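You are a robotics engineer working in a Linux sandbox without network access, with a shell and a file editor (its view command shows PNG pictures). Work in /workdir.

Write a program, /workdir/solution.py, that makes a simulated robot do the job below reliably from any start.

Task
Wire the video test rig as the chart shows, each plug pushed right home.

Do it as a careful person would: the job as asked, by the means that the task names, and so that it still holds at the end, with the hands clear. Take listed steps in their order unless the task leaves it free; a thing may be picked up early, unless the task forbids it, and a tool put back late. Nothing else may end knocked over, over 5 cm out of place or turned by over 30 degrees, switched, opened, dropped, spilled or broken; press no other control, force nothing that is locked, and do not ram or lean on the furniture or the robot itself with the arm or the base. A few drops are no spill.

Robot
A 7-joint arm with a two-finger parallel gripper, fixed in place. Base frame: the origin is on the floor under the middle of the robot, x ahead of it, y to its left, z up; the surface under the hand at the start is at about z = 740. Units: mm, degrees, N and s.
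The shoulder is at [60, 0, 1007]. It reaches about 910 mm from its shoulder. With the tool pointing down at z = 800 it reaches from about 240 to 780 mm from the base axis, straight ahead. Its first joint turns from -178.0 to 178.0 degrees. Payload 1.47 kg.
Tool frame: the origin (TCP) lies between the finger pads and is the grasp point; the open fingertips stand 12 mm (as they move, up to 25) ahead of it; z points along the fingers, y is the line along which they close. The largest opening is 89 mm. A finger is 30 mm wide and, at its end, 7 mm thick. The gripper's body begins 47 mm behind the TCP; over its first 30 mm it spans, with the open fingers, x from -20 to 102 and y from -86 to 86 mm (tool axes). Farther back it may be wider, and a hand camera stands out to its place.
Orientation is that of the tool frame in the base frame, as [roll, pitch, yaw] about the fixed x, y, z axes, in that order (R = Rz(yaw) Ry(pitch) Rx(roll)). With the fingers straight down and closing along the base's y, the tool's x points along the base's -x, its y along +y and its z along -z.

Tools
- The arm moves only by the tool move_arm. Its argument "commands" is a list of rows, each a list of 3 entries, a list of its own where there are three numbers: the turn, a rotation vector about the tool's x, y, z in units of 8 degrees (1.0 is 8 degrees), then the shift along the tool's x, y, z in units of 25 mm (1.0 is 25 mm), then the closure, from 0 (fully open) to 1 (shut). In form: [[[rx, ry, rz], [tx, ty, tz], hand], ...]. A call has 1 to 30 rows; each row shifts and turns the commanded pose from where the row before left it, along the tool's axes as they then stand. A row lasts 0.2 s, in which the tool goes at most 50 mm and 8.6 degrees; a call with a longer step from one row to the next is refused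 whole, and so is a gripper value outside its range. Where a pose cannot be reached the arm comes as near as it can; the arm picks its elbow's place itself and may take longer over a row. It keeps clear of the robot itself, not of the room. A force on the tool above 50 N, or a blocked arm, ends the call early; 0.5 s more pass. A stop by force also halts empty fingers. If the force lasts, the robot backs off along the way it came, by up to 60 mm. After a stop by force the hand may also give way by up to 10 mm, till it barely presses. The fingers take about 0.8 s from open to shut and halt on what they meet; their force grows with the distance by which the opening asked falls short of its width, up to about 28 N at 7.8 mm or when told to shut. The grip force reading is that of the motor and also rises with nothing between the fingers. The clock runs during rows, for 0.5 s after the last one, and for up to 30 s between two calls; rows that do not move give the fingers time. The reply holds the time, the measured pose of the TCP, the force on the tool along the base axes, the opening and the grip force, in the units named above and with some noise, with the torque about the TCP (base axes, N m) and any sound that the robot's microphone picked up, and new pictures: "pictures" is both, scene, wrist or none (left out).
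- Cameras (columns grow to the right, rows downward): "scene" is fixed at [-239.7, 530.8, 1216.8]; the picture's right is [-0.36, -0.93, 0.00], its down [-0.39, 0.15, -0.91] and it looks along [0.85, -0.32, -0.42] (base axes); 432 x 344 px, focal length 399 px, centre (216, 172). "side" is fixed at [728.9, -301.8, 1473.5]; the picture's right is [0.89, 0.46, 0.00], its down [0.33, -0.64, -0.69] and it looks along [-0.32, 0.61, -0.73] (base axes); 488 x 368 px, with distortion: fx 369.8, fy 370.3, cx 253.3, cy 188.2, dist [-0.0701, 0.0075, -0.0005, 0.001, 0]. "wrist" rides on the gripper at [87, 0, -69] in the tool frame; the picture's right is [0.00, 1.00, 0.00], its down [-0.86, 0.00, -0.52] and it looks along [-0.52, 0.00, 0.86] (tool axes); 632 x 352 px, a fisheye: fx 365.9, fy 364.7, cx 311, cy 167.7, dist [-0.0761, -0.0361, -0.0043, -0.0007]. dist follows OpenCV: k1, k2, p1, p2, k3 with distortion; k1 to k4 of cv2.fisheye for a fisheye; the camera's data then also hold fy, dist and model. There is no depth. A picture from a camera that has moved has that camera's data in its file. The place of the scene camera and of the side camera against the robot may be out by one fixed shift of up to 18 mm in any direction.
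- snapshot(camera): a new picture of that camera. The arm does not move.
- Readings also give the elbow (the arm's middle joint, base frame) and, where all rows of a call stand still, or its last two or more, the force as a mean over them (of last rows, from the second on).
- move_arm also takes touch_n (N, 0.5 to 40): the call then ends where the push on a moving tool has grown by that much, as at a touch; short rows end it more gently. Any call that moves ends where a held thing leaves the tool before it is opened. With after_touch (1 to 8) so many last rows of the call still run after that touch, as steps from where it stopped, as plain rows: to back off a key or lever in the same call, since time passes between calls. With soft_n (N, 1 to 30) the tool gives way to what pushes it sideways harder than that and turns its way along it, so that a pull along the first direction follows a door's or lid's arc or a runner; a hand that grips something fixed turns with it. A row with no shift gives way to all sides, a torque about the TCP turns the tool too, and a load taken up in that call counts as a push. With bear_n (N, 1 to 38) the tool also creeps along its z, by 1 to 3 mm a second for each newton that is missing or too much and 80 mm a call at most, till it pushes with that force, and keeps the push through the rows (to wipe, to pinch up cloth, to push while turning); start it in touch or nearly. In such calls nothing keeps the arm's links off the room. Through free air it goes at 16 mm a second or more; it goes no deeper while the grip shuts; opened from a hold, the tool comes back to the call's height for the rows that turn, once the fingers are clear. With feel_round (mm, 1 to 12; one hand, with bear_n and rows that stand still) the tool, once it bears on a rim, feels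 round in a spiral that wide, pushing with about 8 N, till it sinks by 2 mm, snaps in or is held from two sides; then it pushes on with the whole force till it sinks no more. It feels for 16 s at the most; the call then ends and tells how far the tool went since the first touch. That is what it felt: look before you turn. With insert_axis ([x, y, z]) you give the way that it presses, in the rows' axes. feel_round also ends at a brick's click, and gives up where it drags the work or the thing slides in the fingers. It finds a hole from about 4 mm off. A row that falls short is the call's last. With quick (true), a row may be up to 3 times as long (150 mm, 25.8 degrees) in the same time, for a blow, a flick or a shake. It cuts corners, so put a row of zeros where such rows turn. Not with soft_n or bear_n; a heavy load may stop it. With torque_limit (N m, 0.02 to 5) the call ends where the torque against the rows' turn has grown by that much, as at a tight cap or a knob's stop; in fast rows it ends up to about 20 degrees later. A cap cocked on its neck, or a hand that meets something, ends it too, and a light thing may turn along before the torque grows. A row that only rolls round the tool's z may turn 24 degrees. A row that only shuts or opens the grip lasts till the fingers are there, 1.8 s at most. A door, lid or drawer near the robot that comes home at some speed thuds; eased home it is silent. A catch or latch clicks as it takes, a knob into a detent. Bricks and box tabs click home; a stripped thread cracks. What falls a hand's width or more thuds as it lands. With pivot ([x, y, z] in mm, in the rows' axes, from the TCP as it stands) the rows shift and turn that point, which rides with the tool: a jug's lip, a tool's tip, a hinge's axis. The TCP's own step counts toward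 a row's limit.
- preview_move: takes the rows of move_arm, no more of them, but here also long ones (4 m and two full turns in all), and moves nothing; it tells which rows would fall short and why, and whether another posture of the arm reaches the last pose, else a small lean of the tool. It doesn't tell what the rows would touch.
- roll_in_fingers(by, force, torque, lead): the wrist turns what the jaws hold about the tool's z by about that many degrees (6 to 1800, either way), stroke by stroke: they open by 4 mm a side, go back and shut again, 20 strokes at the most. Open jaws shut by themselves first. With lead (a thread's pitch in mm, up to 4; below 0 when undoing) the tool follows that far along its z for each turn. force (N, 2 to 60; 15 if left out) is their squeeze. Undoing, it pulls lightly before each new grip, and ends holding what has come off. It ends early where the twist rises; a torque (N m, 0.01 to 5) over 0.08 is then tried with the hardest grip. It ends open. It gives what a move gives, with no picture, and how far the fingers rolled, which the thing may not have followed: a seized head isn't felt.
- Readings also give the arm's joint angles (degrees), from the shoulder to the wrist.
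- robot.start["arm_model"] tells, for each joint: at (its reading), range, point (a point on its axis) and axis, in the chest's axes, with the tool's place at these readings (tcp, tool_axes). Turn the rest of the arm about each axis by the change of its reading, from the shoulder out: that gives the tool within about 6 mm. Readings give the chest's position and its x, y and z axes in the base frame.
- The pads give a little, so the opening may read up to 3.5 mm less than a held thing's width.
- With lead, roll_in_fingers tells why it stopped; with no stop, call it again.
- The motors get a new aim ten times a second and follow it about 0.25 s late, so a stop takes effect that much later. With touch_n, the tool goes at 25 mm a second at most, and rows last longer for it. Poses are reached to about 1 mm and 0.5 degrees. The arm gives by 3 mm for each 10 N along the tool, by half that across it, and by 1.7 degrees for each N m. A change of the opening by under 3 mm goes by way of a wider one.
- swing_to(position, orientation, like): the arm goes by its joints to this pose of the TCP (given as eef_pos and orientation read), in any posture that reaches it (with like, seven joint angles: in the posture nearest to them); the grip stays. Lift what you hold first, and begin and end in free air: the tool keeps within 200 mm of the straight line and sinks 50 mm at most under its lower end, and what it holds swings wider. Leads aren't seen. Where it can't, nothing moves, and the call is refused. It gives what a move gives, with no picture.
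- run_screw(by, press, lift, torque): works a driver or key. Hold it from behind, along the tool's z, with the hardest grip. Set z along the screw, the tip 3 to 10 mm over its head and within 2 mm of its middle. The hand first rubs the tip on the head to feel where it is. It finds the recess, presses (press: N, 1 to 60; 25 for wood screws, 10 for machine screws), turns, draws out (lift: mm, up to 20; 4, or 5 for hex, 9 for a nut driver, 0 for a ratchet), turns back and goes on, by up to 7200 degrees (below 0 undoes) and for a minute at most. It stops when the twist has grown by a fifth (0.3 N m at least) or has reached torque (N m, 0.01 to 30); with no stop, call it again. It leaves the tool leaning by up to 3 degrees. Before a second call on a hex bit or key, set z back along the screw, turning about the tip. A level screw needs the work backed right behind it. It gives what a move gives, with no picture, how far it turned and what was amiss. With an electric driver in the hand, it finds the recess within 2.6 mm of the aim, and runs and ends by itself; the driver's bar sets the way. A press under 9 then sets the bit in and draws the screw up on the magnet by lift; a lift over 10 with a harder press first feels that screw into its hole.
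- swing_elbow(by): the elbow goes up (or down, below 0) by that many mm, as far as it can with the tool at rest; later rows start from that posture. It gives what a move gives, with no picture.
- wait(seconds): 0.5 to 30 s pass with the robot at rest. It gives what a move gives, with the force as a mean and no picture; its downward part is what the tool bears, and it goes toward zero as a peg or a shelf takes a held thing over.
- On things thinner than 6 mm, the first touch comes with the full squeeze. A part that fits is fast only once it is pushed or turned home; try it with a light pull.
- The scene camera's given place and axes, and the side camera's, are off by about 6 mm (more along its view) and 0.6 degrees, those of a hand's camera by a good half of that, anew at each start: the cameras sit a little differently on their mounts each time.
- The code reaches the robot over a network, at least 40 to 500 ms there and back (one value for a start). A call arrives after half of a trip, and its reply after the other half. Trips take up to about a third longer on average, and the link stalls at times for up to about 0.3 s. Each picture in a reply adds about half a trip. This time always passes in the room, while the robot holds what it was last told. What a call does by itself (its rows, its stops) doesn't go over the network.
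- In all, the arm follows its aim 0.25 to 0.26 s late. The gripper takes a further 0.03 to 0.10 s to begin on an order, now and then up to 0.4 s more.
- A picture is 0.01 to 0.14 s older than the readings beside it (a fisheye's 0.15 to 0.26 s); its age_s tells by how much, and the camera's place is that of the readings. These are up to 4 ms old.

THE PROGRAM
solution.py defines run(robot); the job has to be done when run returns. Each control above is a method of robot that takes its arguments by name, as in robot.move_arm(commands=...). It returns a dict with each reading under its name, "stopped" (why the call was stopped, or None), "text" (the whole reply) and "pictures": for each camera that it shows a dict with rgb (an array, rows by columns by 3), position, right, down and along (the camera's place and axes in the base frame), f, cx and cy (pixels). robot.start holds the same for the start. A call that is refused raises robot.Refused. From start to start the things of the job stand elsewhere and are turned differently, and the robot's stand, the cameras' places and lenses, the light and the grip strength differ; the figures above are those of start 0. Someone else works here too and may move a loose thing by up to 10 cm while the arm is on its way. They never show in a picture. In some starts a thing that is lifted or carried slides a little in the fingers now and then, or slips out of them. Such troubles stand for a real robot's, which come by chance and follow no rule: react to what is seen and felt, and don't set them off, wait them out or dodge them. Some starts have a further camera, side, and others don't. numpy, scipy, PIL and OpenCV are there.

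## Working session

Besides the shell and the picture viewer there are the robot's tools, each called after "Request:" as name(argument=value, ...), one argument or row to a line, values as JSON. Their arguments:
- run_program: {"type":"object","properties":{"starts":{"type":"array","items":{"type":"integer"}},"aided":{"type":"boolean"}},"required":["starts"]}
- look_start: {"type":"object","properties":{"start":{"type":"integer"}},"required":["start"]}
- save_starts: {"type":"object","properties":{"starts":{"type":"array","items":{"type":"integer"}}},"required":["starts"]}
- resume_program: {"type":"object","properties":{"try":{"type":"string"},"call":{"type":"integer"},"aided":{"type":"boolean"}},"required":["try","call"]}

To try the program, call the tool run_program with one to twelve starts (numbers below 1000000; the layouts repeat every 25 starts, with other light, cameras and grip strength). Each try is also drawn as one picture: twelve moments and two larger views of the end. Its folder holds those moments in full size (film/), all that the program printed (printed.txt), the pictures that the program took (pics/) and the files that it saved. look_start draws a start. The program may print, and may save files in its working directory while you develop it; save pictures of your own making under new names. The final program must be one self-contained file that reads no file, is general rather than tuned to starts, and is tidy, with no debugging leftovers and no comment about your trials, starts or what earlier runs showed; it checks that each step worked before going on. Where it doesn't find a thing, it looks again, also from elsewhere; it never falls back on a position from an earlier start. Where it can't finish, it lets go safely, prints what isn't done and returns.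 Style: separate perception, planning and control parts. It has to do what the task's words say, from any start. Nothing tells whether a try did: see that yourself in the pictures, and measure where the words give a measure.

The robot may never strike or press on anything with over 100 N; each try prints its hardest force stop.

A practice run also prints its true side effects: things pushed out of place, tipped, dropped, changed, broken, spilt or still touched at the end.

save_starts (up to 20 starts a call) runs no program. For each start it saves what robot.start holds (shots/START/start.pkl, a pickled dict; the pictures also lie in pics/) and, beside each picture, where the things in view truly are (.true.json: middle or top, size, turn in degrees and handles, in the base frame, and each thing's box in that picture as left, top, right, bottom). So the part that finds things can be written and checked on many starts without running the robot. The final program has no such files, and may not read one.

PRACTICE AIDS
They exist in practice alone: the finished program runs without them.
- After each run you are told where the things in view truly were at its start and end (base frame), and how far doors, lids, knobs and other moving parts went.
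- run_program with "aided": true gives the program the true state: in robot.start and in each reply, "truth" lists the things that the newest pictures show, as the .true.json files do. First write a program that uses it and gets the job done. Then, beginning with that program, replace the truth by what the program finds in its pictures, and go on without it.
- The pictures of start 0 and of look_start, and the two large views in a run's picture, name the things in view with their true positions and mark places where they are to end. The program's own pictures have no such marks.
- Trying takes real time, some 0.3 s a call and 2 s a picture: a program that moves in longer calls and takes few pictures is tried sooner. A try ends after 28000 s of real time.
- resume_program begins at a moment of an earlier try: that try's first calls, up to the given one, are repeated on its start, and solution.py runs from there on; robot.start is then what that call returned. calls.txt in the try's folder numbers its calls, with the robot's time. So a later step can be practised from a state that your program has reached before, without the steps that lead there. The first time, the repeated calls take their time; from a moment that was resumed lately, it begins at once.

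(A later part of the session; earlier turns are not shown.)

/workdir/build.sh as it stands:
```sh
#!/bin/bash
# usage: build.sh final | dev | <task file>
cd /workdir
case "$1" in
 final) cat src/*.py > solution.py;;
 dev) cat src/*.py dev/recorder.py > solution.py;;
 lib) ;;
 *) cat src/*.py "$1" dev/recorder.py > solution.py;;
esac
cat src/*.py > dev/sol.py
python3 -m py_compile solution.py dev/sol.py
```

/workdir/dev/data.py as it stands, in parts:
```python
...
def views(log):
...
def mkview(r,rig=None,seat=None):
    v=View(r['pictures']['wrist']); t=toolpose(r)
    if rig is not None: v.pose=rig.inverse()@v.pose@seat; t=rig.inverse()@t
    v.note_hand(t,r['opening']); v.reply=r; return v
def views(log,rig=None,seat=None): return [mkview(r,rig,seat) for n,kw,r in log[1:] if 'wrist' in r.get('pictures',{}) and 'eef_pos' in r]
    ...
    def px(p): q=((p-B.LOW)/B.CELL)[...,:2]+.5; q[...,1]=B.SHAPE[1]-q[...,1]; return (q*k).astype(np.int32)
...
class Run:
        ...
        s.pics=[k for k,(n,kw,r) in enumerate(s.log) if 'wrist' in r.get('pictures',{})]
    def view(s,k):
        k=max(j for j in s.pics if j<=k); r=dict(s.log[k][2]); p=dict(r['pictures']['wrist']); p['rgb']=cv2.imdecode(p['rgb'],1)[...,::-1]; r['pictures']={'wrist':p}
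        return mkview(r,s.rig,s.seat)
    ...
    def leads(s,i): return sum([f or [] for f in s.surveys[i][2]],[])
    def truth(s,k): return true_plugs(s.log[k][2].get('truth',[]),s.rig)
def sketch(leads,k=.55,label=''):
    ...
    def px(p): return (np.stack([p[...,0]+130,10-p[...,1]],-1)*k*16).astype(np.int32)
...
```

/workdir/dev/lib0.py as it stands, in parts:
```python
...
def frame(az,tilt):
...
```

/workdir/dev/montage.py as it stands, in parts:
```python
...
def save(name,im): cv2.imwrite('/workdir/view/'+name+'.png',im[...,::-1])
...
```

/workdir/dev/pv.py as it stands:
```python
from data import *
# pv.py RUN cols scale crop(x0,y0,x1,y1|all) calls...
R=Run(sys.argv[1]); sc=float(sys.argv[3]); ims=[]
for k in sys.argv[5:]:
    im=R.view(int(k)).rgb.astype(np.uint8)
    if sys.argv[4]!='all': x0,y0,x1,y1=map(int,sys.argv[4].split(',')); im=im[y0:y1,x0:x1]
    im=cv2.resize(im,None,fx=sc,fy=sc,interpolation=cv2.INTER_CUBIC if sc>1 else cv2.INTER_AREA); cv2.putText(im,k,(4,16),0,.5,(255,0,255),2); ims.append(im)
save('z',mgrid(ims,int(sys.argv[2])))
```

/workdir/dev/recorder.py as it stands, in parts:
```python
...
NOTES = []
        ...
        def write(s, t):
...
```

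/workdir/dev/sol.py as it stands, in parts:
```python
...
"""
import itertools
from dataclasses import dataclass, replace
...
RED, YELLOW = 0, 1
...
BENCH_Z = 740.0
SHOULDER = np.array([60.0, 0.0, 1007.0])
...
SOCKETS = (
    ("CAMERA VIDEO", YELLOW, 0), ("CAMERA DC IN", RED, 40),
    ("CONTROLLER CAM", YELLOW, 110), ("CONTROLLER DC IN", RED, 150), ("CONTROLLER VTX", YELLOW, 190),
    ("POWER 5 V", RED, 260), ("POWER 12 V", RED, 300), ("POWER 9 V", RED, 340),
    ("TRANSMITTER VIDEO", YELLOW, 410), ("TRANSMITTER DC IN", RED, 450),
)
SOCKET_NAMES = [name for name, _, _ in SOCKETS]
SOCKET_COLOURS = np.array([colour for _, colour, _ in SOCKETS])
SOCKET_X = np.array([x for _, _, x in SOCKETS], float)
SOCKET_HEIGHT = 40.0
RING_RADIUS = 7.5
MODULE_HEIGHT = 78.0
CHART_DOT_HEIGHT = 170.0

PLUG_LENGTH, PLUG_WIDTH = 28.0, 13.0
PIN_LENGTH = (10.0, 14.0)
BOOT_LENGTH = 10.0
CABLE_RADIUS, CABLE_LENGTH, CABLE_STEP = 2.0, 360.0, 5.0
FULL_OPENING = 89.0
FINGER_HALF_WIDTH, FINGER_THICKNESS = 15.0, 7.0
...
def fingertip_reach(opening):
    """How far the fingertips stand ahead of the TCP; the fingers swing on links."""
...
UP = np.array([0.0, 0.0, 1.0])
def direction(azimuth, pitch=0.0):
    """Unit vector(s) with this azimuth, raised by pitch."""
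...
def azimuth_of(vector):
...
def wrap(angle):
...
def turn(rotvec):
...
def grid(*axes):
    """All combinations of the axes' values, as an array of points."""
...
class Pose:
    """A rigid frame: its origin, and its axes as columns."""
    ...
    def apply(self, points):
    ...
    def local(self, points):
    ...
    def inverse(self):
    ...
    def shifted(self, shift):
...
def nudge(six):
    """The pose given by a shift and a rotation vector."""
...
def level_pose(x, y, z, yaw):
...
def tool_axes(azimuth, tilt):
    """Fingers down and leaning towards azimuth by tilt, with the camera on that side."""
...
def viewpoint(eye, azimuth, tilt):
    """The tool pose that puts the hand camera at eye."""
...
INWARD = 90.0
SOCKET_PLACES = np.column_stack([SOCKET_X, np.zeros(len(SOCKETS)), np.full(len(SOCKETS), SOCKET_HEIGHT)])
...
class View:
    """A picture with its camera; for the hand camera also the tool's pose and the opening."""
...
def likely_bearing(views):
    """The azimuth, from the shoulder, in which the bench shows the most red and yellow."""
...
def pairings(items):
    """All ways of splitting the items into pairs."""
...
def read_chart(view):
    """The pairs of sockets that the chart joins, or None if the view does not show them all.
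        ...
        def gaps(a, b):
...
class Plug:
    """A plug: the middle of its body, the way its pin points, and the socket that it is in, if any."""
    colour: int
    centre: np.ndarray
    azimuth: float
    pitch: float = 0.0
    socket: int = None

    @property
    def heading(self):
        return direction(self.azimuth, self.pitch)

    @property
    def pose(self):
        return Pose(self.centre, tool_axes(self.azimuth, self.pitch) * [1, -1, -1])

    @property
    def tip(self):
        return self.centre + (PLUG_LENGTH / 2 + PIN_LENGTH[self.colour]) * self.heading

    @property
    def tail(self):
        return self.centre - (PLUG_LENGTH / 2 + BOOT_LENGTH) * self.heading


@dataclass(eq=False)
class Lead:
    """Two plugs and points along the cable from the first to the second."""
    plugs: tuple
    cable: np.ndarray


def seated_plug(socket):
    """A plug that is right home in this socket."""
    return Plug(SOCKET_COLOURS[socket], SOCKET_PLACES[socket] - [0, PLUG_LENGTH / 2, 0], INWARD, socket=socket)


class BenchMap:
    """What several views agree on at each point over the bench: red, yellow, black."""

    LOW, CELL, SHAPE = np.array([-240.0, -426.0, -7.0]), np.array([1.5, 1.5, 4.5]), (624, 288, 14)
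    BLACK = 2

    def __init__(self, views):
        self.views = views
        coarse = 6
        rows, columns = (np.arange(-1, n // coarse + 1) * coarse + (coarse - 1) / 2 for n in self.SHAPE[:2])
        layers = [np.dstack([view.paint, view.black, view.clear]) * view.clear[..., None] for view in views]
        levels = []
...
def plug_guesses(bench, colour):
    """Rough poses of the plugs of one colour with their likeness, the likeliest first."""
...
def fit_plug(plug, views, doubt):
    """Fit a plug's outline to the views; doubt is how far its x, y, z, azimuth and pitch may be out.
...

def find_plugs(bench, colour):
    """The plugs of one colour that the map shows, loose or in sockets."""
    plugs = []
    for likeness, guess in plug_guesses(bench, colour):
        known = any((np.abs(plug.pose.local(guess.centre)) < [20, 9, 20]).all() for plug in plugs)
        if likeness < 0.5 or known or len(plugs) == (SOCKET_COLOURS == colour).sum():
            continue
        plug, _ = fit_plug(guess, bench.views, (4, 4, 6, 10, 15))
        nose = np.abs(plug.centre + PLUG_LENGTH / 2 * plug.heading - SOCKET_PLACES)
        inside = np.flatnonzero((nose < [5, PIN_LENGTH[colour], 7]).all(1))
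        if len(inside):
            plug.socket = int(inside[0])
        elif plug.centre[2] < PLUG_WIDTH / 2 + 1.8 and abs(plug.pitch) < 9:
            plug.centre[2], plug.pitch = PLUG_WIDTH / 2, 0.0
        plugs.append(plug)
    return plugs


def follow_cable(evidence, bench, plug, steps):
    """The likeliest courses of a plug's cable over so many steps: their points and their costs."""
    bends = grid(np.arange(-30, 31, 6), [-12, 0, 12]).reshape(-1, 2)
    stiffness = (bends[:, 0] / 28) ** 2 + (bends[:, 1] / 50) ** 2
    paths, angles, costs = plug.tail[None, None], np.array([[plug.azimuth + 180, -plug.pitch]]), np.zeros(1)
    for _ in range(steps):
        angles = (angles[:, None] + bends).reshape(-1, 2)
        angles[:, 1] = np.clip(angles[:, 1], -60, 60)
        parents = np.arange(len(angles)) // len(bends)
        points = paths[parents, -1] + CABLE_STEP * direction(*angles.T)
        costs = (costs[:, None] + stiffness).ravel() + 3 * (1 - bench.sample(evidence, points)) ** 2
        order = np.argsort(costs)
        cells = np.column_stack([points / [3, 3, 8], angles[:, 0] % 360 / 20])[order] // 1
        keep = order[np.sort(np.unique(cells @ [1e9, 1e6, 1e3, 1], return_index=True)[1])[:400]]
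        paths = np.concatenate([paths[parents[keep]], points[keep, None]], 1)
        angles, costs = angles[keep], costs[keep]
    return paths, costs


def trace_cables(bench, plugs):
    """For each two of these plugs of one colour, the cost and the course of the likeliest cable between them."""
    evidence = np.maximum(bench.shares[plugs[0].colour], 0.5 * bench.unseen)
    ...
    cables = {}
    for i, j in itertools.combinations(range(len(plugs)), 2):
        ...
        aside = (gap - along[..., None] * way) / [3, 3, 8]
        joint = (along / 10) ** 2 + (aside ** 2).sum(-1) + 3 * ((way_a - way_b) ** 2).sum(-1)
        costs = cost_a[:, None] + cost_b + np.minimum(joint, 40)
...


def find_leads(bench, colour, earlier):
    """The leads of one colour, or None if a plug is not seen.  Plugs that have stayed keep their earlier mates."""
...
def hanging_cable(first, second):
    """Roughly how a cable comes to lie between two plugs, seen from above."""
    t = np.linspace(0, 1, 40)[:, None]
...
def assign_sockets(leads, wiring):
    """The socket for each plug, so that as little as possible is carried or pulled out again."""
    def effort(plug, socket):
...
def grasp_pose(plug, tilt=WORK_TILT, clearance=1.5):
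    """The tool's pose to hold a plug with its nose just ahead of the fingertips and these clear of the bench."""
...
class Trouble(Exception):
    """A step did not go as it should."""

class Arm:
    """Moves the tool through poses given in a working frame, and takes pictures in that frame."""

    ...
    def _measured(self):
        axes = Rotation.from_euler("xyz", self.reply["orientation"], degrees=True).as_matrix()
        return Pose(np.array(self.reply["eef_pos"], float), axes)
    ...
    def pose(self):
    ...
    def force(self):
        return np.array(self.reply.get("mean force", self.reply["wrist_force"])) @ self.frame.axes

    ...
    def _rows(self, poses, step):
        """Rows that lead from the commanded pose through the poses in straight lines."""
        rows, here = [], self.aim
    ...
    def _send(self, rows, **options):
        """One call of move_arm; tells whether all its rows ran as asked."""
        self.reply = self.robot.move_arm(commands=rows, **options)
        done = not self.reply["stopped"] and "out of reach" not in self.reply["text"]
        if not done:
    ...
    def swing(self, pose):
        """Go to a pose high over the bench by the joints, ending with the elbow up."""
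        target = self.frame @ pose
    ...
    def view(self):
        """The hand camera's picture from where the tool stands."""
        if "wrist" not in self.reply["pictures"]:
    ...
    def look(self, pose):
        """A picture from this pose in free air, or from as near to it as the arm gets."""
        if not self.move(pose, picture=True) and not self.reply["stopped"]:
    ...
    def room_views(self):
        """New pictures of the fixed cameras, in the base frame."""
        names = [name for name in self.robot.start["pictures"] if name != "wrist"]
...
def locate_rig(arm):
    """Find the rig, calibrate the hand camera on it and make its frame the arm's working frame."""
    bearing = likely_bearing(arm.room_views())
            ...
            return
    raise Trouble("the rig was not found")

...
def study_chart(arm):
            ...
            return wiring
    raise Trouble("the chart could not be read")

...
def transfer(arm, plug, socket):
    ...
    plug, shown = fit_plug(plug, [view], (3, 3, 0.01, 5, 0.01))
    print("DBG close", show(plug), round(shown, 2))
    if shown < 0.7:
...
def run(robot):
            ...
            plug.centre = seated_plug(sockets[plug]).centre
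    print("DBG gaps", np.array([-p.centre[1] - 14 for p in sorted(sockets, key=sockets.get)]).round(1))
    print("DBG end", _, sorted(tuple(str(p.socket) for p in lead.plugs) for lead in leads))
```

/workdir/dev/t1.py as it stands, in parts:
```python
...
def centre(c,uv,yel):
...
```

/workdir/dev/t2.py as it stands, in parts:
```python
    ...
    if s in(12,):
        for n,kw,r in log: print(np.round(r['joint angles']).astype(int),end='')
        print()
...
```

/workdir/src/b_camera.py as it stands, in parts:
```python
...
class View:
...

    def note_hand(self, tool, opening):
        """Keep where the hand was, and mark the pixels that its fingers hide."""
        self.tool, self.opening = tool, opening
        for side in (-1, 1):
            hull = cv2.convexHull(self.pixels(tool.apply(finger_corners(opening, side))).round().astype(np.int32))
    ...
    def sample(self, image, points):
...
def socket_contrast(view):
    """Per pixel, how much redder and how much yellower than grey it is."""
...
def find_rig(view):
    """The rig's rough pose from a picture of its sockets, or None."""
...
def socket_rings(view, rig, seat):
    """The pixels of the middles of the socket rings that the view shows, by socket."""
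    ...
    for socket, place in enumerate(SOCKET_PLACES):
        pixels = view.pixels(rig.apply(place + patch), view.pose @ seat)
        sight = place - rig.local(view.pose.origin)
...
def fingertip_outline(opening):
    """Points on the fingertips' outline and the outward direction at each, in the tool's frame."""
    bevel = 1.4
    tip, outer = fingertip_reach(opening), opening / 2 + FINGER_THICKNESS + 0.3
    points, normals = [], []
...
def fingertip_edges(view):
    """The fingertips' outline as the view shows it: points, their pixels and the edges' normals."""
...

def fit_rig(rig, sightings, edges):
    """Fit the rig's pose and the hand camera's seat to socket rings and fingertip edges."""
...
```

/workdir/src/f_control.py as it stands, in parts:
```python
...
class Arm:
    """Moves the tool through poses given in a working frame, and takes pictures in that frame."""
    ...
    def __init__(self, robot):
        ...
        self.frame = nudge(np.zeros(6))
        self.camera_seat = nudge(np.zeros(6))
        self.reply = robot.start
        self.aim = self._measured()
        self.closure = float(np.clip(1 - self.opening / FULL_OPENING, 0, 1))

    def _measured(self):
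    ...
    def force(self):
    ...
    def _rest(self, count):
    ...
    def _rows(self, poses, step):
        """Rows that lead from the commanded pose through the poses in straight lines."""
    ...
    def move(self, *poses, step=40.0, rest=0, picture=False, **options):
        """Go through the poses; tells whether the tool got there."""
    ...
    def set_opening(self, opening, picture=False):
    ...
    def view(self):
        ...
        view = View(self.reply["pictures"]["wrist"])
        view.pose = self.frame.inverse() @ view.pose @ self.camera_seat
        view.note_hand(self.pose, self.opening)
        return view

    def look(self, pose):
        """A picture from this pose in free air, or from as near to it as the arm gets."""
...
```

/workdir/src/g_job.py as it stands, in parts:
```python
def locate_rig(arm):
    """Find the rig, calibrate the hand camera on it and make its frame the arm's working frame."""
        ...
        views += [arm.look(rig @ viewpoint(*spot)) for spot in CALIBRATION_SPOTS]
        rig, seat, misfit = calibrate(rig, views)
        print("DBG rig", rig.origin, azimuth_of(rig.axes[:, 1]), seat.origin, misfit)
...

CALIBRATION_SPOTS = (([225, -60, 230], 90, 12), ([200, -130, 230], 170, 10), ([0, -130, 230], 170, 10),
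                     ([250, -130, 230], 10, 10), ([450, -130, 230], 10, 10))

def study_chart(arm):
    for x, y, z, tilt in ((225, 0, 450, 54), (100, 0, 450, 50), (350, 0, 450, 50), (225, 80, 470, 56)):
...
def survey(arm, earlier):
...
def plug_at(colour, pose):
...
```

```bash
cd /workdir && python3 - <<'E'
p='src/b_camera.py'; s=open(p).read()
s=s.replace("bevel = 1.4","bevel = 1.6").replace("FINGER_THICKNESS + 0.3","FINGER_THICKNESS + 0.5")
s=s.replace('''    def note_hand(self, tool, opening):
        """Keep where the hand was, and mark the pixels that its fingers hide."""
        self.tool, self.opening = tool, opening
''','''    def mount(self, tool, seat, opening):
        """Put the camera at its seat on the tool, and mark the pixels that the fingers hide."""
        self.pose, self.tool, self.opening = tool @ seat, tool, opening
''')
s=s.replace("view.pose @ seat","view.tool @ seat")
a=s.index("def fit_rig("); b=s.index("# =====",a)
s=s[:a]+'''def fit_rig(rig, seat, sightings, edges):
    """Fit the rig's pose and the hand camera's seat to socket rings and fingertip edges."""
    def fitted(x):
        return rig @ level_pose(*x[:4]), seat @ nudge(x[4:10])

    def ring_errors(x):
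        new_rig, new_seat = fitted(x)
        return np.concatenate([
            (view.pixels(new_rig.apply(SOCKET_PLACES[list(rings)]), view.tool.shifted(wobble) @ new_seat)
             - np.array(list(rings.values()))).ravel()
            for (view, rings), wobble in zip(sightings, x[10:].reshape(-1, 3))])

    def errors(x):
        new_rig, new_seat = fitted(x)
        fingers = [((view.pixels(points, view.tool @ new_seat) - pixels) * across).sum(1) / 3.0
                   for view, points, pixels, across in edges]
        priors = [x[4:7] / 5.0, x[7:10] / 0.5, x[10:] / 0.2, [(new_rig.origin[2] - BENCH_Z) / 0.4]]
        return np.concatenate([ring_errors(x) / 0.3, *fingers, *priors])

    x = least_squares(errors, np.zeros(10 + 3 * len(sightings)), loss="soft_l1", f_scale=2.0).x
    return *fitted(x), float(np.median(np.abs(ring_errors(x))))


def calibrate(rig, given_seat, views):
    """The rig's exact pose, the hand camera's true seat on the tool and the typical misfit in pixels.

    The rough pose of the rig has to come from the first view.
    """
    edges = [(view, *fingertip_edges(view)) for view in views[:2]]
    seat, misfit = given_seat, np.inf
    for count in (1, len(views), len(views)):
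        sightings = [(view, socket_rings(view, rig, seat)) for view in views[:count]]
        if not sightings[0][1]:
            return rig, seat, np.inf
        rig, seat, misfit = fit_rig(rig, given_seat, [sighting for sighting in sightings if sighting[1]], edges)
    return rig, seat, misfit


'''+s[b:]
open(p,'w').write(s)
p='dev/data.py'; s=open(p).read()
s=s.replace('''    if rig is not None: v.pose=rig.inverse()@v.pose@seat; t=rig.inverse()@t
    v.note_hand(t,r['opening']); v.reply=r; return v''','''    if rig is not None: t=rig.inverse()@t
    else: seat=t.inverse()@v.pose
    v.mount(t,seat,r['opening']); v.reply=r; return v''')
s=s.replace('''    def view(s,k):
''','''        if s.dir.split('/')[-1]<'009':
            rig=s.rig; s.rig=None; V=[s.view(k) for k in s.pics if 5<=k<=10]; s.rig,s.seat,e=calibrate(find_rig(V[0]),V[0].tool.inverse()@V[0].pose,V)
    def view(s,k):
''')
open(p,'w').write(s)
E
./build.sh lib; cd dev; cat > t8.py <<'E'
from data import *
import copy
for s in ['007_start0']+[f'008_start{s}' for s in range(1,7)]:
    R=Run(s); d=R.rig.origin-[394.7,500.7,740]; d[:2]=(d[:2]+17)%35.355-17
    A=[];Gp=[]
    for i in range(0,len(R.surveys),2):
        k=R.surveys[i][0]; V=[R.view(j) for j in R.pics if j<=k][-7:] if 0 else [R.view(j) for j in [j for j in R.pics if j<=k][-7:]]
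        T=sum([R.truth(j) for j in range(k-6,k+1)],[])
        for l in R.leads(i):
            for p in l.plugs:
                c,q,az,tl=min(T,key=lambda t:np.linalg.norm(t[1]-p.centre))
                if np.linalg.norm(q-p.centre)>5: continue
                if p.socket is None:
                    f,sh=fit_plug(p,V,(4,4,6,10,15)); A.append([*(f.centre-q)[:2],f.centre[2],wrap(f.azimuth-az),f.pitch-(tl-90),tl-90])
                else:
                    ys=np.arange(-45,-15,.25); P=grid([SOCKET_X[p.socket]+dx for dx in(-4,-2,0,2,4)],ys,[43]); es=[]
                    for v in V[:3]:
                        if abs(v.pose.origin[0]-P[0,0,0,0])>130: continue
                        pr=v.sample(socket_contrast(v)[...,c],P).mean((0,2)); g=ndimage.gaussian_filter1d(pr,3,order=1); es.append(-28-ys[g.argmax()])
                    Gp.append([np.mean(es),-14-q[1],c])
    A=np.array(A); fl=np.abs(A[:,5])<2; Gp=np.array(Gp); ok=Gp[:,1]<1.2
    print(s,d,(azimuth_of(R.rig.axes[:,1])-45).round(2),'| loose',A[fl,:5].mean(0),A[fl,:5].std(0),'maxz %.1f maxp %.1f'%(A[fl,2].max(),np.abs(A[fl,4]).max()),A[~fl][:,4:].round().tolist())
    print('     gap',Gp[ok,:2].mean(0),Gp[ok,0].std().round(2),Gp[ok,0].max(),Gp[~ok,:2].round(1).tolist())
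E
python3 t8.py
```

```text
007_start0 [-0.29  0.42  0.19] -0.0 | loose [-0.72 -0.17  7.15  0.1   0.34] [0.52 0.3  0.84 0.6  3.37] maxz 9.8 maxp 11.2 [[1.0, -2.0]]
     gap [0.49 0.44] 0.34 1.25 [[0.8, 1.2], [0.5, 1.2], [0.5, 1.2], [0.0, 1.2], [2.8, 2.6], [0.0, 1.2], [2.5, 2.6], [0.2, 1.2], [0.2, 1.2], [1.0, 1.2]]
008_start1 [-0.13 -0.01 -0.36] -0.03 | loose [-0.4  -0.06  7.25  0.27 -0.45] [0.6  0.37 0.9  0.69 3.67] maxz 9.3 maxp 11.7 []
     gap [0.28 0.3 ] 0.39 1.0 []
008_start2 [ 0.73  0.53 -0.01] -0.24 | loose [-0.6   0.02  8.47  0.03  0.18] [0.62 0.28 0.68 0.68 3.37] maxz 9.6 maxp 8.4 []
     gap [0.44 0.42] 0.81 1.75 [[0.0, 1.2], [0.0, 1.2], [0.0, 1.2], [0.2, 1.2]]
008_start3 [-0.94  0.13  0.05] 0.17 | loose [-0.57  0.4   7.6   0.38  0.95] [0.41 0.57 0.76 1.01 3.12] maxz 8.6 maxp 15.4 [[-1.0, -11.0]]
     gap [-0.14  0.26] 0.42 0.75 []
008_start4 [0.36 0.41 0.  ] -0.09 | loose [-0.08  0.54  7.8  -0.32 -0.03] [0.63 0.4  1.07 0.68 2.06] maxz 10.3 maxp 5.2 [[2.0, -2.0], [-3.0, -2.0], [0.0, -2.0], [1.0, -2.0], [1.0, -4.0], [2.0, -4.0]]
     gap [0.39 0.61] 0.57 1.25 [[5.2, 6.1], [5.4, 6.1], [0.0, 1.2], [5.6, 6.1], [6.2, 6.0], [6.2, 6.1]]
008_start5 [-0.1  -0.11 -0.08] 0.02 | loose [-0.32 -0.09  7.4  -0.45  2.37] [0.55 0.55 0.75 0.93 2.66] maxz 9.0 maxp 9.4 [[2.0, -2.0], [-5.0, -6.0], [2.0, -2.0], [4.0, -7.0], [-5.0, -15.0], [-4.0, -20.0], [-12.0, -18.0]]
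     gap [0.37 0.15] 0.61 1.75 [[3.2, 2.3], [6.0, 5.0], [2.2, 2.3], [2.5, 3.0], [5.0, 5.0], [2.0, 2.3], [3.2, 3.7], [5.0, 5.0]]
008_start6 [ 0.31  0.61 -0.26] -0.19 | loose [-0.99 -0.48  8.09  0.21  0.49] [0.47 0.35 0.61 0.5  2.12] maxz 9.3 maxp 6.3 []
     gap [0.53 0.07] 0.47 1.5 []
```

```bash
cd /workdir/dev; cat > t9.py <<'E'
from data import *
for s in ['007_start0']+[f'008_start{s}' for s in range(1,7)]:
    R=Run(s); V=[R.view(k) for k in R.pics if 4<=k<=60]; I=nudge(np.zeros(6))
    S=[(v,socket_rings(v,I,R.seat)) for v in V[:16]]; S=[x for x in S if x[1]]; f0=V[0].focal.copy()
    def err(x,ff):
        out=[]
        for (v,r),w in zip(S,x[11:].reshape(-1,3)):
            v.focal=f0*(1+x[10]*ff/100); out.append((v.pixels(level_pose(*x[:4]).apply(SOCKET_PLACES[list(r)]),v.tool.shifted(w)@R.seat@nudge(x[4:10]))-np.array(list(r.values()))).ravel()/.15)
        return np.concatenate(out+[x[11:]/.2,[x[10]/3,x[2]/.5]])
    a,b=[least_squares(err,np.zeros(11+3*len(S)),args=(ff,),loss='soft_l1') for ff in (0,1)]
    for v in V: v.focal=f0
    # centroid triangulation of loose plugs
    Z=[];Zb=[]
    for l in R.leads(0):
        Z+=list(l.cable[20:-20,2])
    print(s,round(a.cost),round(b.cost),b.x[:11],'cable z',np.median(Z).round(1))
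E
python3 t9.py; python3 pv.py 008_start2 2 2.2 170,20,470,170 14 39
```

```text
007_start0 38 33 [ 0.53  0.79 -0.03 -0.2   0.06 -0.23  0.6  -0.07  0.01  0.23 -0.17] cable z 2.4
008_start1 36 34 [-0.14  0.26  0.28 -0.05 -0.08 -0.17  0.06 -0.12  0.01  0.06 -0.11] cable z 2.3
008_start2 43 42 [-0.41 -0.56 -0.03  0.09 -0.18 -0.65 -0.29 -0.18  0.05 -0.02  0.07] cable z 2.1
008_start3 27 26 [ 0.21  0.59  0.22 -0.14  0.01 -0.28 -0.08 -0.07 -0.01  0.15 -0.07] cable z 2.3
008_start4 37 36 [-0.13 -0.2   0.23  0.05 -0.07 -0.37  0.15 -0.15  0.01 -0.07 -0.08] cable z 2.4
008_start5 31 31 [-0.05  0.51 -0.01 -0.14  0.04 -0.27  0.01 -0.07 -0.01  0.12 -0.03] cable z 1.3
008_start6 39 39 [ 0.35  0.08 -0.05 -0.07  0.32  0.54  0.35  0.09 -0.01  0.16 -0.03] cable z 2.4
```

View /workdir/view/z.png

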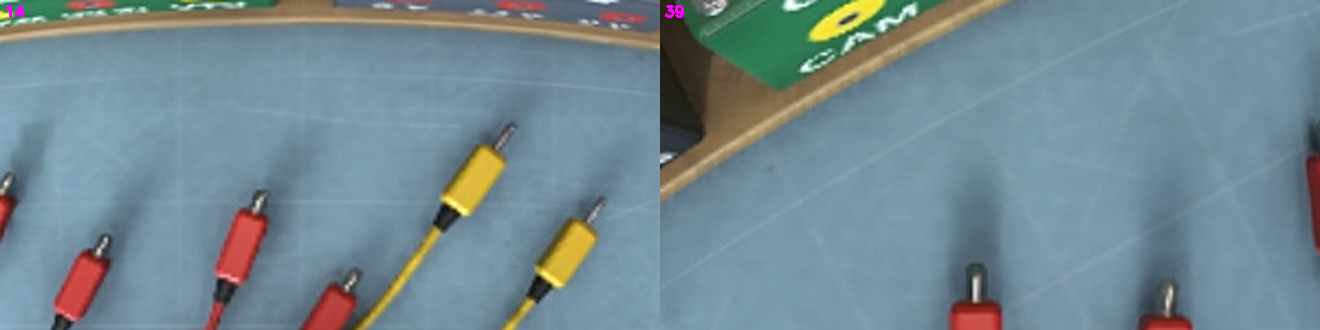

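```bash
cd /workdir && python3 - <<'E'
p='src/f_control.py'; s=open(p).read()
s=s.replace('''        self.camera_seat = nudge(np.zeros(6))
        self.reply = robot.start
        self.aim = self._measured()
''','''        self.reply = robot.start
        self.aim = self._measured()
        self.camera_seat = self.aim.inverse() @ View(robot.start["pictures"]["wrist"]).pose
''')
s=s.replace('''        view.pose = self.frame.inverse() @ view.pose @ self.camera_seat
        view.note_hand(self.pose, self.opening)
''','''        view.mount(self.pose, self.camera_seat, self.opening)
''')
open(p,'w').write(s)
p='src/g_job.py'; s=open(p).read()
s=s.replace("calibrate(rig, views)","calibrate(rig, arm.camera_seat, views)")
a=s.index("CALIBRATION_SPOTS = "); b=s.index("def study_chart")
s=s[:a]+'''CALIBRATION_SPOTS = (([225, -80, 230], 90, 22), ([230, -110, 230], 165, 12), ([30, -110, 230], 165, 12),
                     ([20, -150, 300], 75, 36), ([220, -110, 230], 15, 12), ([420, -110, 230], 15, 12),
                     ([430, -150, 300], 105, 36))


'''+s[b:]
open(p,'w').write(s)
E
cat > dev/task_ins.py <<'E'
def run(robot):
    arm = Arm(robot)
    locate_rig(arm)
    leads = survey(arm, [])
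    sockets = assign_sockets(leads, [(0, 2), (1, 5), (3, 6), (4, 8), (7, 9)])
    for socket in (8, 6):
        plug = [p for p in sockets if sockets[p] == socket][0]
        plug.pitch = 0; plug.centre[2] = 6.5
        view = arm.look(grasp_pose(plug).shifted(70 * UP))
        plug, shown = fit_plug(plug, [view], (3, 3, 0.01, 5, 0.01))
        arm.set_opening(24)
        grasp = grasp_pose(plug, clearance=2.5)
        if socket == 8:
            for g in (grasp, grasp.shifted([400, 100, 0])):
                r = robot.preview_move(commands=arm._rows([g], 2000)); print("PV", r)
        arm.move(grasp.shifted(20 * UP), step=20)
        ok = arm.move(grasp, step=4, touch_n=5)
        arm.set_opening(0, picture=True)
        held = grasp.inverse() @ plug.pose
        pin = PIN_LENGTH[plug.colour]
        def at(dx, out, dz, pitch=0):
            p = Plug(plug.colour, SOCKET_PLACES[socket] + [dx, 0, dz] - (14 + out) * direction(90, pitch), 90, pitch)
            return p.pose @ held.inverse()
        arm.move(grasp.shifted(70 * UP), at(0, pin + 20, 40), at(0, pin + 20, 0), step=20, picture=True)
        def report(tag):
            p = plug_at(plug.colour, arm.pose @ held)
            print(tag, "nose", (p.centre + 14 * p.heading - SOCKET_PLACES[socket]).round(1), "p %.1f" % p.pitch, "F", arm.force.round(1), "snap" * ("snap" in arm.reply["text"]), str(arm.reply["stopped"])[:45], "t", arm.reply["time"])
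        def back():
            arm.move(arm.pose.shifted([0, -pin - 8, 0]), step=5, picture=True)
        for dx, dz, pitch in ((0, 0, 0), (1.5, 0, 0), (-1.5, 0, 0), (0, 1.5, 0), (0, -1.5, 0), (0, 3, 0), (0, -3, 0), (0, 0, -6), (0, 0, 6)):
            arm.move(at(dx, pin + 3, dz, pitch), step=8)
            arm.move(at(dx, -3, dz, pitch), step=1.5, touch_n=6, picture=True); report(f"push {dx} {dz} {pitch}")
            if plug_at(plug.colour, arm.pose @ held).tip[1] > 4:
                arm.move(at(dx, -5, dz, pitch), step=1, touch_n=12, picture=True); report(f"     more")
            back()
        for dx, dz, pitch, pv in ((0, -3.5, -4, 1), (3, 2, 0, 1), (0, -3.5, -4, 0)):
            arm.move(at(dx, pin + 2, dz, pitch), step=8)
            kw = dict(pivot=held.apply([14 + pin, 0, 0]).tolist()) if pv else {}
            try:
                arm.reply = robot.move_arm(commands=arm._rest(30), bear_n=18, feel_round=5, pictures="wrist", insert_axis=arm.pose.axes[1].tolist(), **kw)
            except robot.Refused as e:
                print(e); continue
            arm.aim = arm._measured(); report(f"feel {dx} {dz} {pitch} {pv}")
            back()
        arm.move(at(0, pin + 30, 30), grasp.shifted(40 * UP), grasp.shifted(UP), step=15)
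        arm.set_opening(30); arm.move(grasp.shifted(100 * UP)); arm.set_opening(89)
E
./build.sh dev/task_ins.py
```

```text
(no output)
```

Request:
run_program(
  starts=[25],
  aided=true,
)

```text
start 25: the program ran to its end; ended at 262 s after 121 calls; force stops 0; side effects: none; picture: runs/009_start25/film.png
truly, at the start (base frame, mm): yellow video lead middle [251.0, 396.0, 743.0]; yellow video plug middle [303.0, 494.0, 746.0], turned -41.0 degrees; yellow video plug middle [340.0, 463.0, 746.0], turned -41.0 degrees; red power lead middle [364.0, 208.0, 745.0]; red power plug middle [378.0, 314.0, 746.0], turned -17.0 degrees; red power plug middle [423.0, 301.0, 747.0], turned -22.0 degrees; red power lead middle [409.0, 197.0, 743.0]; red power plug middle [469.0, 290.0, 746.0], turned -45.0 degrees; red power plug middle [501.0, 253.0, 746.0], turned -45.0 degrees; yellow video lead middle [565.0, 75.0, 743.0]; yellow video plug middle [584.0, 184.0, 746.0], turned -23.0 degrees; yellow video plug middle [628.0, 166.0, 746.0], turned -23.0 degrees; red power lead middle [604.0, -36.0, 743.0]; red power plug middle [626.0, 71.0, 746.0], turned -24.0 degrees; red power plug middle [670.0, 51.0, 746.0], turned -24.0 degrees
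truly, at the end (base frame, mm): yellow video lead middle [251.0, 396.0, 743.0]; yellow video plug middle [303.0, 494.0, 746.0], turned -41.0 degrees; yellow video plug middle [340.0, 463.0, 746.0], turned -41.0 degrees; red power lead middle [371.0, 205.0, 744.0]; red power plug middle [378.0, 315.0, 746.0], turned -18.0 degrees; red power plug middle [425.0, 300.0, 746.0], turned -14.0 degrees; red power lead middle [436.0, 183.0, 743.0]; red power plug middle [468.0, 300.0, 746.0], turned -19.0 degrees; red power plug middle [501.0, 255.0, 746.0], turned -28.0 degrees; yellow video lead middle [569.0, 78.0, 743.0]; yellow video plug middle [584.0, 199.0, 746.0], turned -16.0 degrees; yellow video plug middle [629.0, 160.0, 747.0], turned -21.0 degrees; red power lead middle [604.0, -36.0, 743.0]; red power plug middle [626.0, 71.0, 746.0], turned -24.0 degrees; red power plug middle [670.0, 51.0, 746.0], turned -24.0 degrees; wiring chart middle [672.0, 578.0, 873.0], turned -38.0 degrees
feel 0 -3.5 -4 0 nose [-0.3 -2.   1.3] p -7.8 F [-0.1 -8.2  1.8]  stopped in row 27: it sank and bears again, o t 253.4
```

```bash
cd /workdir && cut -c1-420 runs/009*/out.txt
```

```text
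[12] DBG rig [394.7  500.62 739.53] 44.9256240204592 [ 86.39  -0.34 -67.21] 0.1525336521486622
[19] DBG trace 0 [17, 21, 17] margin 10
[19] DBG trace 1 [23, 17] margin 79
[22] PV {'stopped': None, 'text': 'every row is in reach', 'every row is in reach': '', 'truth': [{'name': 'yellow video lead', 'centre': [251.0, 396.0, 743.0], 'corners': [[324.0, 445.0, 746.0], [288.0, 476.0, 746.0], [191.0, 371.0, 742.0], [230.0, 333.0, 742.0]], 'top_z': 746.0}, {'name': 'yellow video plug', 'centre': [303.0, 494.0, 746.0], 'size': [13.0, 13.0, 52.0], 'yaw': -41.0, 'tilt': 90, 'foot_top_z': [740.0
[23] PV {'stopped': None, 'text': 'would fall short: row 1 (row 1: the arm is stretched; short by 179.0 mm and 0.0 degrees; no clear posture reaches the last pose from here)', 'would fall short': 'row 1 (row 1: the arm is stretched; short by 179.0 mm and 0.0 degrees; no clear posture reaches the last pose from here)', 'truth': [{'name': 'yellow video lead', 'centre': [251.0, 396.0, 743.0], 'corners': [[324.0, 445.0, 
[29] push 0 0 0 nose [-0.3 -4.6  2. ] p 0.2 F [-1.6  0.5  0.1]  stopped in row 10: the force on the tool chan t 56.8
[30]      more nose [-0.3 -3.3  1. ] p -0.3 F [ 1.1  0.4 -0.2]  stopped in row 9: the force on the tool chang t 59.3
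[33] push 1.5 0 0 nose [  2.4 -13.1  -1.5] p 0.3 F [-0.6 -1.6  0.5]  stopped in row 5: the force on the tool chang t 63.8
[36] push -1.5 0 0 nose [-0.6 -4.8  1. ] p 0.0 F [ 1.4  1.6 -0.3]  stopped in row 12: the force on the tool chan t 69.8
[37]      more nose [-0.8 -3.3  0.8] p 0.1 F [ 3.8 -1.9  1.9]  stopped in row 8: the force on the tool chang t 72.0
[40] push 0 1.5 0 nose [-0.7 -4.7  1.4] p -0.4 F [ 2.3  0.4 -1.3]  stopped in row 13: the force on the tool chan t 78.0
[41]      more nose [-0.8  0.7  1.4] p -0.3 F [ 0.6 -8.9  1.9] snap None t 80.9
[44] push 0 -1.5 0 nose [ -0.9 -13.1  -0.9] p 0.3 F [ 0.2  0.2 -0.5]  stopped in row 7: the force on the tool chang t 85.9
[47] push 0 3 0 nose [-0.7 -4.6  2.1] p 0.0 F [-0.6  1.3 -0.3]  stopped in row 11: the force on the tool chan t 91.7
[48]      more nose [-0.7 -1.1  2.3] p -0.5 F [ 1.3  2.8 -1.3]  stopped in row 11: the force on the tool chan t 94.5
[51] push 0 -3 0 nose [  0.1 -12.8  -4.4] p -0.6 F [ 0.6 -0.8 -0.1]  stopped in row 7: the force on the tool chang t 99.4
[54] push 0 0 -6 nose [  0.1 -11.8   2.9] p -5.8 F [0.1 0.1 1. ]  stopped in row 8: the force on the tool chang t 104.6
[57] push 0 0 6 nose [  0.4 -13.   -1.1] p 6.0 F [-0.3 -1.1  0.4]  stopped in row 6: the force on the tool chang t 109.3
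[60] feel 0 -3.5 -4 1 nose [-3.7 -8.9 -6.9] p -4.7 F [-0.2 -7.7  0.4]  None t 129.6
[63] feel 3 2 0 1 nose [-3.2  4.3  7.2] p -2.2 F [-0.2 -9.4  1.6]  stopped in row 30: it sank and bears again, o t 143.1
[66] feel 0 -3.5 -4 0 nose [14.7  4.   0.2] p -4.6 F [-0.1 -7.5  0.6]  None t 156.9
[79] push 0 0 0 nose [-0.  -3.8 -1. ] p -0.2 F [-1.1  1.6 -2.6]  stopped in row 10: the force on the tool chan t 179.8
[80]      more nose [-0.  -0.5 -1.6] p -0.3 F [-3.3 -8.  -0.9]  None t 182.5
[83] push 1.5 0 0 nose [ 0.1 -6.2 -0.8] p 0.0 F [-0.6 -0.8 -1.1]  stopped in row 9: the force on the tool chang t 187.5
[86] push -1.5 0 0 nose [-0.2 -7.4 -0.9] p -0.1 F [ 0.6 -0.6  0.3]  stopped in row 7: the force on the tool chang t 192.2
[89] push 0 1.5 0 nose [-0.6 -4.1 -0.5] p -0.3 F [ 0.5 -0.6 -3.4]  stopped in row 10: the force on the tool chan t 197.3
[90]      more nose [-0.2 -1.2 -0.6] p -0.6 F [ 1.  -8.6 -3.4]  None t 200.2
[93] push 0 -1.5 0 nose [-0.5 -4.3  0.5] p 0.2 F [-0.6  0.6 -0.4]  stopped in row 9: the force on the tool chang t 205.3
[94]      more nose [-0.8 -2.8  0.4] p -0.2 F [-0.3 -0.  -0.1]  stopped in row 8: the force on the tool chang t 207.5
[97] push 0 3 0 nose [-0.4 -3.9  1.3] p -0.1 F [-1.2  3.5 -3.4]  stopped in row 9: the force on the tool chang t 212.6
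[98]      more nose [-0.4 -3.1  1.1] p 0.0 F [-0.8 -1.  -2.9]  stopped in row 9: the force on the tool chang t 215.0
[101] push 0 -3 0 nose [ 0.9 -7.6 -1.3] p 0.3 F [-0.3 -1.   1. ]  stopped in row 7: the force on the tool chang t 219.7
[104] push 0 0 -6 nose [-0.5 -8.2  1.7] p -5.6 F [0.8 0.4 1.8]  stopped in row 5: the force on the tool chang t 224.2
[107] push 0 0 6 nose [-0.2 -7.5 -0.3] p 5.6 F [-1.1 -0.8  0.1]  stopped in row 5: the force on the tool chang t 228.4
[110] feel 0 -3.5 -4 1 nose [-0.4 -2.7  1. ] p -5.2 F [-0.4 -7.9  0.7]  stopped in row 30: it sank and bears again, o t 239.5
[113] feel 3 2 0 1 nose [-0.2  0.9  0.4] p -0.9 F [-1.9 -7.4  1.5] snap stopped in row 13: it sank and bears again, o t 245.1
[116] feel 0 -3.5 -4 0 nose [-0.3 -2.   1.3] p -7.8 F [-0.1 -8.2  1.8]  stopped in row 27: it sank and bears again, o t 253.4
```

```bash
cd /workdir && python3 - <<'E'
p='src/c_bench.py'; s=open(p).read()
s=s.replace('''    @property
    def tip(self):''','''    @property
    def nose(self):
        return self.centre + PLUG_LENGTH / 2 * self.heading

    @property
    def tip(self):''').replace("return self.centre + (PLUG_LENGTH / 2 + PIN_LENGTH[self.colour]) * self.heading","return self.nose + PIN_LENGTH[self.colour] * self.heading")
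s=s.replace('''        return self.centre - (PLUG_LENGTH / 2 + BOOT_LENGTH) * self.heading
''','''        return self.centre - (PLUG_LENGTH / 2 + BOOT_LENGTH) * self.heading

    def placed(self, pose):
        """The same plug at another pose."""
        heading = pose.axes[:, 0]
        return Plug(self.colour, pose.origin, azimuth_of(heading), np.degrees(np.arcsin(heading[2])))
''')
s=s.replace('''    cable: np.ndarray

''','''    cable: np.ndarray

    def cable_from(self, plug):
        return self.cable if plug is self.plugs[0] else self.cable[::-1]

    def mate_of(self, plug):
        return self.plugs[plug is self.plugs[0]]

''',1)
s=s.replace('''def seated_plug(socket):
    """A plug that is right home in this socket."""
    return Plug(SOCKET_COLOURS[socket], SOCKET_PLACES[socket] - [0, PLUG_LENGTH / 2, 0], INWARD, socket=socket)''','''def seated_plug(socket, gap=0.0):
    """A plug in line with this socket, so far from being home."""
    return Plug(SOCKET_COLOURS[socket], SOCKET_PLACES[socket] - [0, PLUG_LENGTH / 2 + gap, 0], INWARD, socket=socket)''')
s=s.replace("(624, 288, 14)","(624, 288, 20)")
a=s.index("def find_plugs("); b=s.index("def follow_cable")
s=s[:a]+'''def rested(plug):
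    """A loose plug as it must lie, with one or both ends on the bench unless it is clearly higher."""
    pitch = plug.pitch if abs(plug.pitch) > 5 and plug.centre[2] > 7.5 else 0.0
    height = PLUG_WIDTH / 2 + PLUG_LENGTH / 2 * abs(np.sin(np.radians(pitch)))
    if plug.centre[2] > height + 3.5:
        height = plug.centre[2] - 1.0
    return replace(plug, centre=np.array([*plug.centre[:2], height]), pitch=pitch)


def end_shifts(view, plug):
    """How far the rear and the front edge of a plug's body are seen ahead of where they should be."""
    shifts = np.arange(-13, 13, 0.1)
    tint = socket_contrast(view)[..., plug.colour] / np.sqrt(view.rgb.mean(-1) + 5)
    found = []
    for end in (-1, 1):
        points = plug.pose.apply(grid(end * PLUG_LENGTH / 2 + shifts, np.arange(-4, 4.1, 0.5), [4.0]))
        slope = ndimage.gaussian_filter1d(view.sample(tint, points).mean((1, 2)), 7, order=1)
        found.append(shifts[(-end * slope).argmax()])
    return np.array(found)


def seating_gap(views, socket):
    """How far the plug in a socket stands out, from the view that is most nearly above it."""
    plug = seated_plug(socket)
    above = min(views, key=lambda view: np.linalg.norm((view.pose.origin - plug.centre) * [1, 2, 0]))
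    return -end_shifts(above, plug)[0]


def find_plugs(bench, colour):
    """The plugs of one colour that the map shows, loose or in sockets."""
    plugs = []
    for likeness, guess in plug_guesses(bench, colour):
        known = any((np.abs(plug.pose.local(guess.centre)) < [20, 9, 20]).all() for plug in plugs)
        if likeness < 0.5 or known or len(plugs) == (SOCKET_COLOURS == colour).sum():
            continue
        plug, _ = fit_plug(guess, bench.views, (4, 4, 6, 10, 15))
        inside = np.flatnonzero((np.abs(plug.nose - SOCKET_PLACES) < [5, PIN_LENGTH[colour], 7]).all(1))
        plugs.append(replace(plug, socket=int(inside[0])) if len(inside) else rested(plug))
    return plugs


'''+s[b:]
s=s.replace("(along / 10) ** 2","(along / 7) ** 2")
a=s.index("def find_leads(")
s=s[:a]+'''class LeadTracker:
    """Tells which plugs of one colour share a cable, from all surveys so far."""

    def __init__(self, colour):
        self.colour = colour
        self.count = int((SOCKET_COLOURS == colour).sum())
        self.plugs, self.doubts = [], {}

    def note_move(self, plug, moved):
        self.plugs = [moved if known is plug else known for known in self.plugs]

    def _earlier_doubt(self, plugs, pairs):
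        """What spoke against these pairs before, given that plugs mostly stay where they are."""
        if not self.plugs:
            return sum(min(0.1 * np.linalg.norm(plugs[i].centre - plugs[j].centre), 12) for i, j in pairs)
        shifts = [[6 * np.log1p(np.linalg.norm(new.centre - old.centre) / 4) for old in self.plugs] for new in plugs]
        return min(sum(row[k] for row, k in zip(shifts, was))
                   + self.doubts[frozenset(frozenset((was[i], was[j])) for i, j in pairs)]
                   for was in itertools.permutations(range(self.count)))

    def find_leads(self, bench):
        """The leads that the map shows, or None if a plug is missing."""
        plugs = find_plugs(bench, self.colour)
        if len(plugs) < self.count:
            return None
        cables = trace_cables(bench, plugs)
        ranked = sorted((sum(min(cables[pair][0], 60) for pair in pairs) + self._earlier_doubt(plugs, pairs), pairs)
                        for pairs in pairings(list(range(self.count))))
        least, best = ranked[0]
        print("DBG trace", self.colour, [round(cables[p][0]) for p in best], "margin", round(ranked[1][0] - least))
        self.plugs = plugs
        self.doubts = {frozenset(map(frozenset, pairs)): doubt - least for doubt, pairs in ranked}
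        return [Lead((plugs[i], plugs[j]), cables[i, j][1]) for i, j in best]


'''
open(p,'w').write(s)
p='src/a_head.py'; s=open(p).read()
s=s.replace("MODULE_HEIGHT = 78.0\n","")
s=s.rstrip()+'''

# Boxes (least and greatest corner) round the board, the modules, what sits on them and the antenna.
RIG_BOXES = np.array([[[-48, -12, 0], [498, 90, 14]], [[-24, -2, 0], [476, 75, 78]],
                      [[-10, 12, 0], [476, 62, 106]], [[440, 34, 0], [464, 58, 140]]], float)
BENCH_EDGE_Y = -295.0


'''
open(p,'w').write(s)
E
cat > src/d_plan.py <<'E'
# =============================================================================
# Planning: which plug goes where, and when
# =============================================================================

def assign_sockets(leads, wiring):
    """The socket for each plug, so that as little as possible is carried or pulled out again."""
    def effort(plug, socket):
        if plug.colour != SOCKET_COLOURS[socket]:
            return np.inf
        return np.sum((plug.centre - seated_plug(socket).centre) ** 2) + 1e6 * (plug.socket not in (None, socket))

    def total(moves):
        return sum(effort(*move) for move in moves)

    def fitted(lead, line):
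        return min((list(zip(lead.plugs, ends)) for ends in (line, line[::-1])), key=total)

    return dict(min((sum(map(fitted, leads, lines), []) for lines in itertools.permutations(wiring)), key=total))


def hanging_cable(first, second):
    """Roughly how a cable comes to lie between two plugs, seen from above."""
    t = np.linspace(0, 1, round(CABLE_LENGTH / CABLE_STEP))[:, None]
    a, b, out_a, out_b = first.tail[:2], second.tail[:2], -first.heading[:2], -second.heading[:2]
    bulge = np.arange(10.0, 300.0, 10.0)[:, None, None]
    curves = ((1 - t) ** 2 * ((1 + 2 * t) * a + 3 * t * bulge * out_a)
              + t ** 2 * ((3 - 2 * t) * b + 3 * (1 - t) * bulge * out_b))
    lengths = np.linalg.norm(np.diff(curves, axis=1), axis=-1).sum(1)
    return curves[np.abs(lengths - CABLE_LENGTH).argmin()]


def order_costs(leads, sockets):
    """For each loose plug: how much cable will lie in the fingers' way in all, at best, if it goes in next."""
    loose = frozenset(plug for plug in sockets if plug.socket is None)

    @cache
    def cover(plug, lead, moved):
        if moved:
            ends = [seated_plug(sockets[end]) if end in moved else end for end in lead.plugs]
            lead = Lead(lead.plugs, hanging_cable(*ends))
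        cable = lead.cable_from(plug)[20:] if plug in lead.plugs else lead.cable
        distance = np.linalg.norm(cable[:, :2] - plug.centre[:2], axis=1).min()
        return np.exp(-(distance / (35.0 if moved else 18.0)) ** 2)

    @cache
    def cost(plug, done):
        now = sum(cover(plug, lead, done.intersection(lead.plugs)) for lead in leads)
        return now + min((cost(other, done | {plug}) for other in loose - done - {plug}), default=0.0)

    return {plug: cost(plug, frozenset()) for plug in sockets if plug in loose}


# =============================================================================
# Planning: where the fingers go
# =============================================================================

PLUG_TILT, CABLE_TILT = 25.0, 12.0


@dataclass
class Grasp:
    """A pose of the tool, the opening to come down with, and how far the fingers stay from other things."""
    pose: Pose
    opening: float
    room: float


def lead_of(plug, leads):
    return next(lead for lead in leads if plug in lead.plugs)


def cable_balls(cable):
    """A cable as balls (x, y, z, radius); what is seen close to the bench lies on it."""
    points = np.concatenate([cable, (cable[1:] + cable[:-1]) / 2])
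    heights = np.where(points[:, 2] < 2.2 * CABLE_RADIUS, CABLE_RADIUS, points[:, 2])
    return np.column_stack([points[:, :2], heights, np.full(len(points), CABLE_RADIUS)])


def plug_balls(plug):
    along = np.arange(-22.0, PLUG_LENGTH / 2 + PIN_LENGTH[plug.colour] - 1, 2.0)
    return np.column_stack([plug.centre + np.outer(along, plug.heading), np.where(abs(along) < 11, 7.0, 3.0)])


def clutter(leads, plug, own_steps):
    """All that lies about, as balls, but for this plug and the first steps of its cable."""
    cables = [lead.cable_from(plug)[own_steps:] if plug in lead.plugs else lead.cable for lead in leads]
    others = [other for lead in leads for other in lead.plugs if other is not plug]
    return np.concatenate([*map(cable_balls, cables), *map(plug_balls, others)])


def finger_room(pose, opening, balls):
    """How far the balls keep from fingers that come straight down to this pose and shut; negative if they meet."""
    heel = pose.apply([-FINGER_HALF_WIDTH, 0, fingertip_reach(opening)])
    x, y, z = level_pose(*heel, azimuth_of(pose.axes[:, 0])).local(balls[:, :3]).T
    sin, cos = pose.axes[2, 0], -pose.axes[2, 2]
    beside = np.abs(y) - opening / 2 - FINGER_THICKNESS - 0.5 - 0.2 * np.maximum(z - 10, 0)
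    below, behind, ahead = x * sin - z * cos, -x * cos - z * sin, x - 2 * FINGER_HALF_WIDTH * cos
    return (np.max([beside, below + 1.5, behind, ahead], 0) - balls[:, 3]).min()


def clear_of_rig(pose):
    """Whether the fingers, the gripper's body and the camera keep off the rig."""
    fingers = grid([-15, 0, 15], [-21, 0, 21], [0, 25])
    body = grid([-20, 0, 25], np.linspace(-86, 86, 11), [-47])
    camera = grid(np.linspace(25, 102, 6), np.linspace(-60, 60, 8), [-47])
    points = pose.apply(np.concatenate([part.reshape(-1, 3) for part in (fingers, body, camera)]))
    return not ((points[:, None] > RIG_BOXES[:, 0]) & (points[:, None] < RIG_BOXES[:, 1])).all(-1).any()


def hold_pose(plug, ahead=0.0, aside=0.0, raised=0.0):
    """The tool's pose to hold a plug with its nose ahead of the fingertips and its underside below them."""
    axes = tool_axes(0.0, PLUG_TILT)
    toe, heel = (axes @ [x, 0, fingertip_reach(PLUG_WIDTH)] for x in (FINGER_HALF_WIDTH, -FINGER_HALF_WIDTH))
    origin = [PLUG_LENGTH / 2 - 4.0 + ahead - toe[0], aside, 2.0 + raised - PLUG_WIDTH / 2 - heel[2]]
    return plug.pose @ Pose(np.array(origin), axes)


def plan_grasp(plug, leads):
    """The best grasp of a loose plug."""
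    balls = clutter(leads, plug, 7)
    options = []
    for ahead, raised, (opening, aside) in itertools.product(
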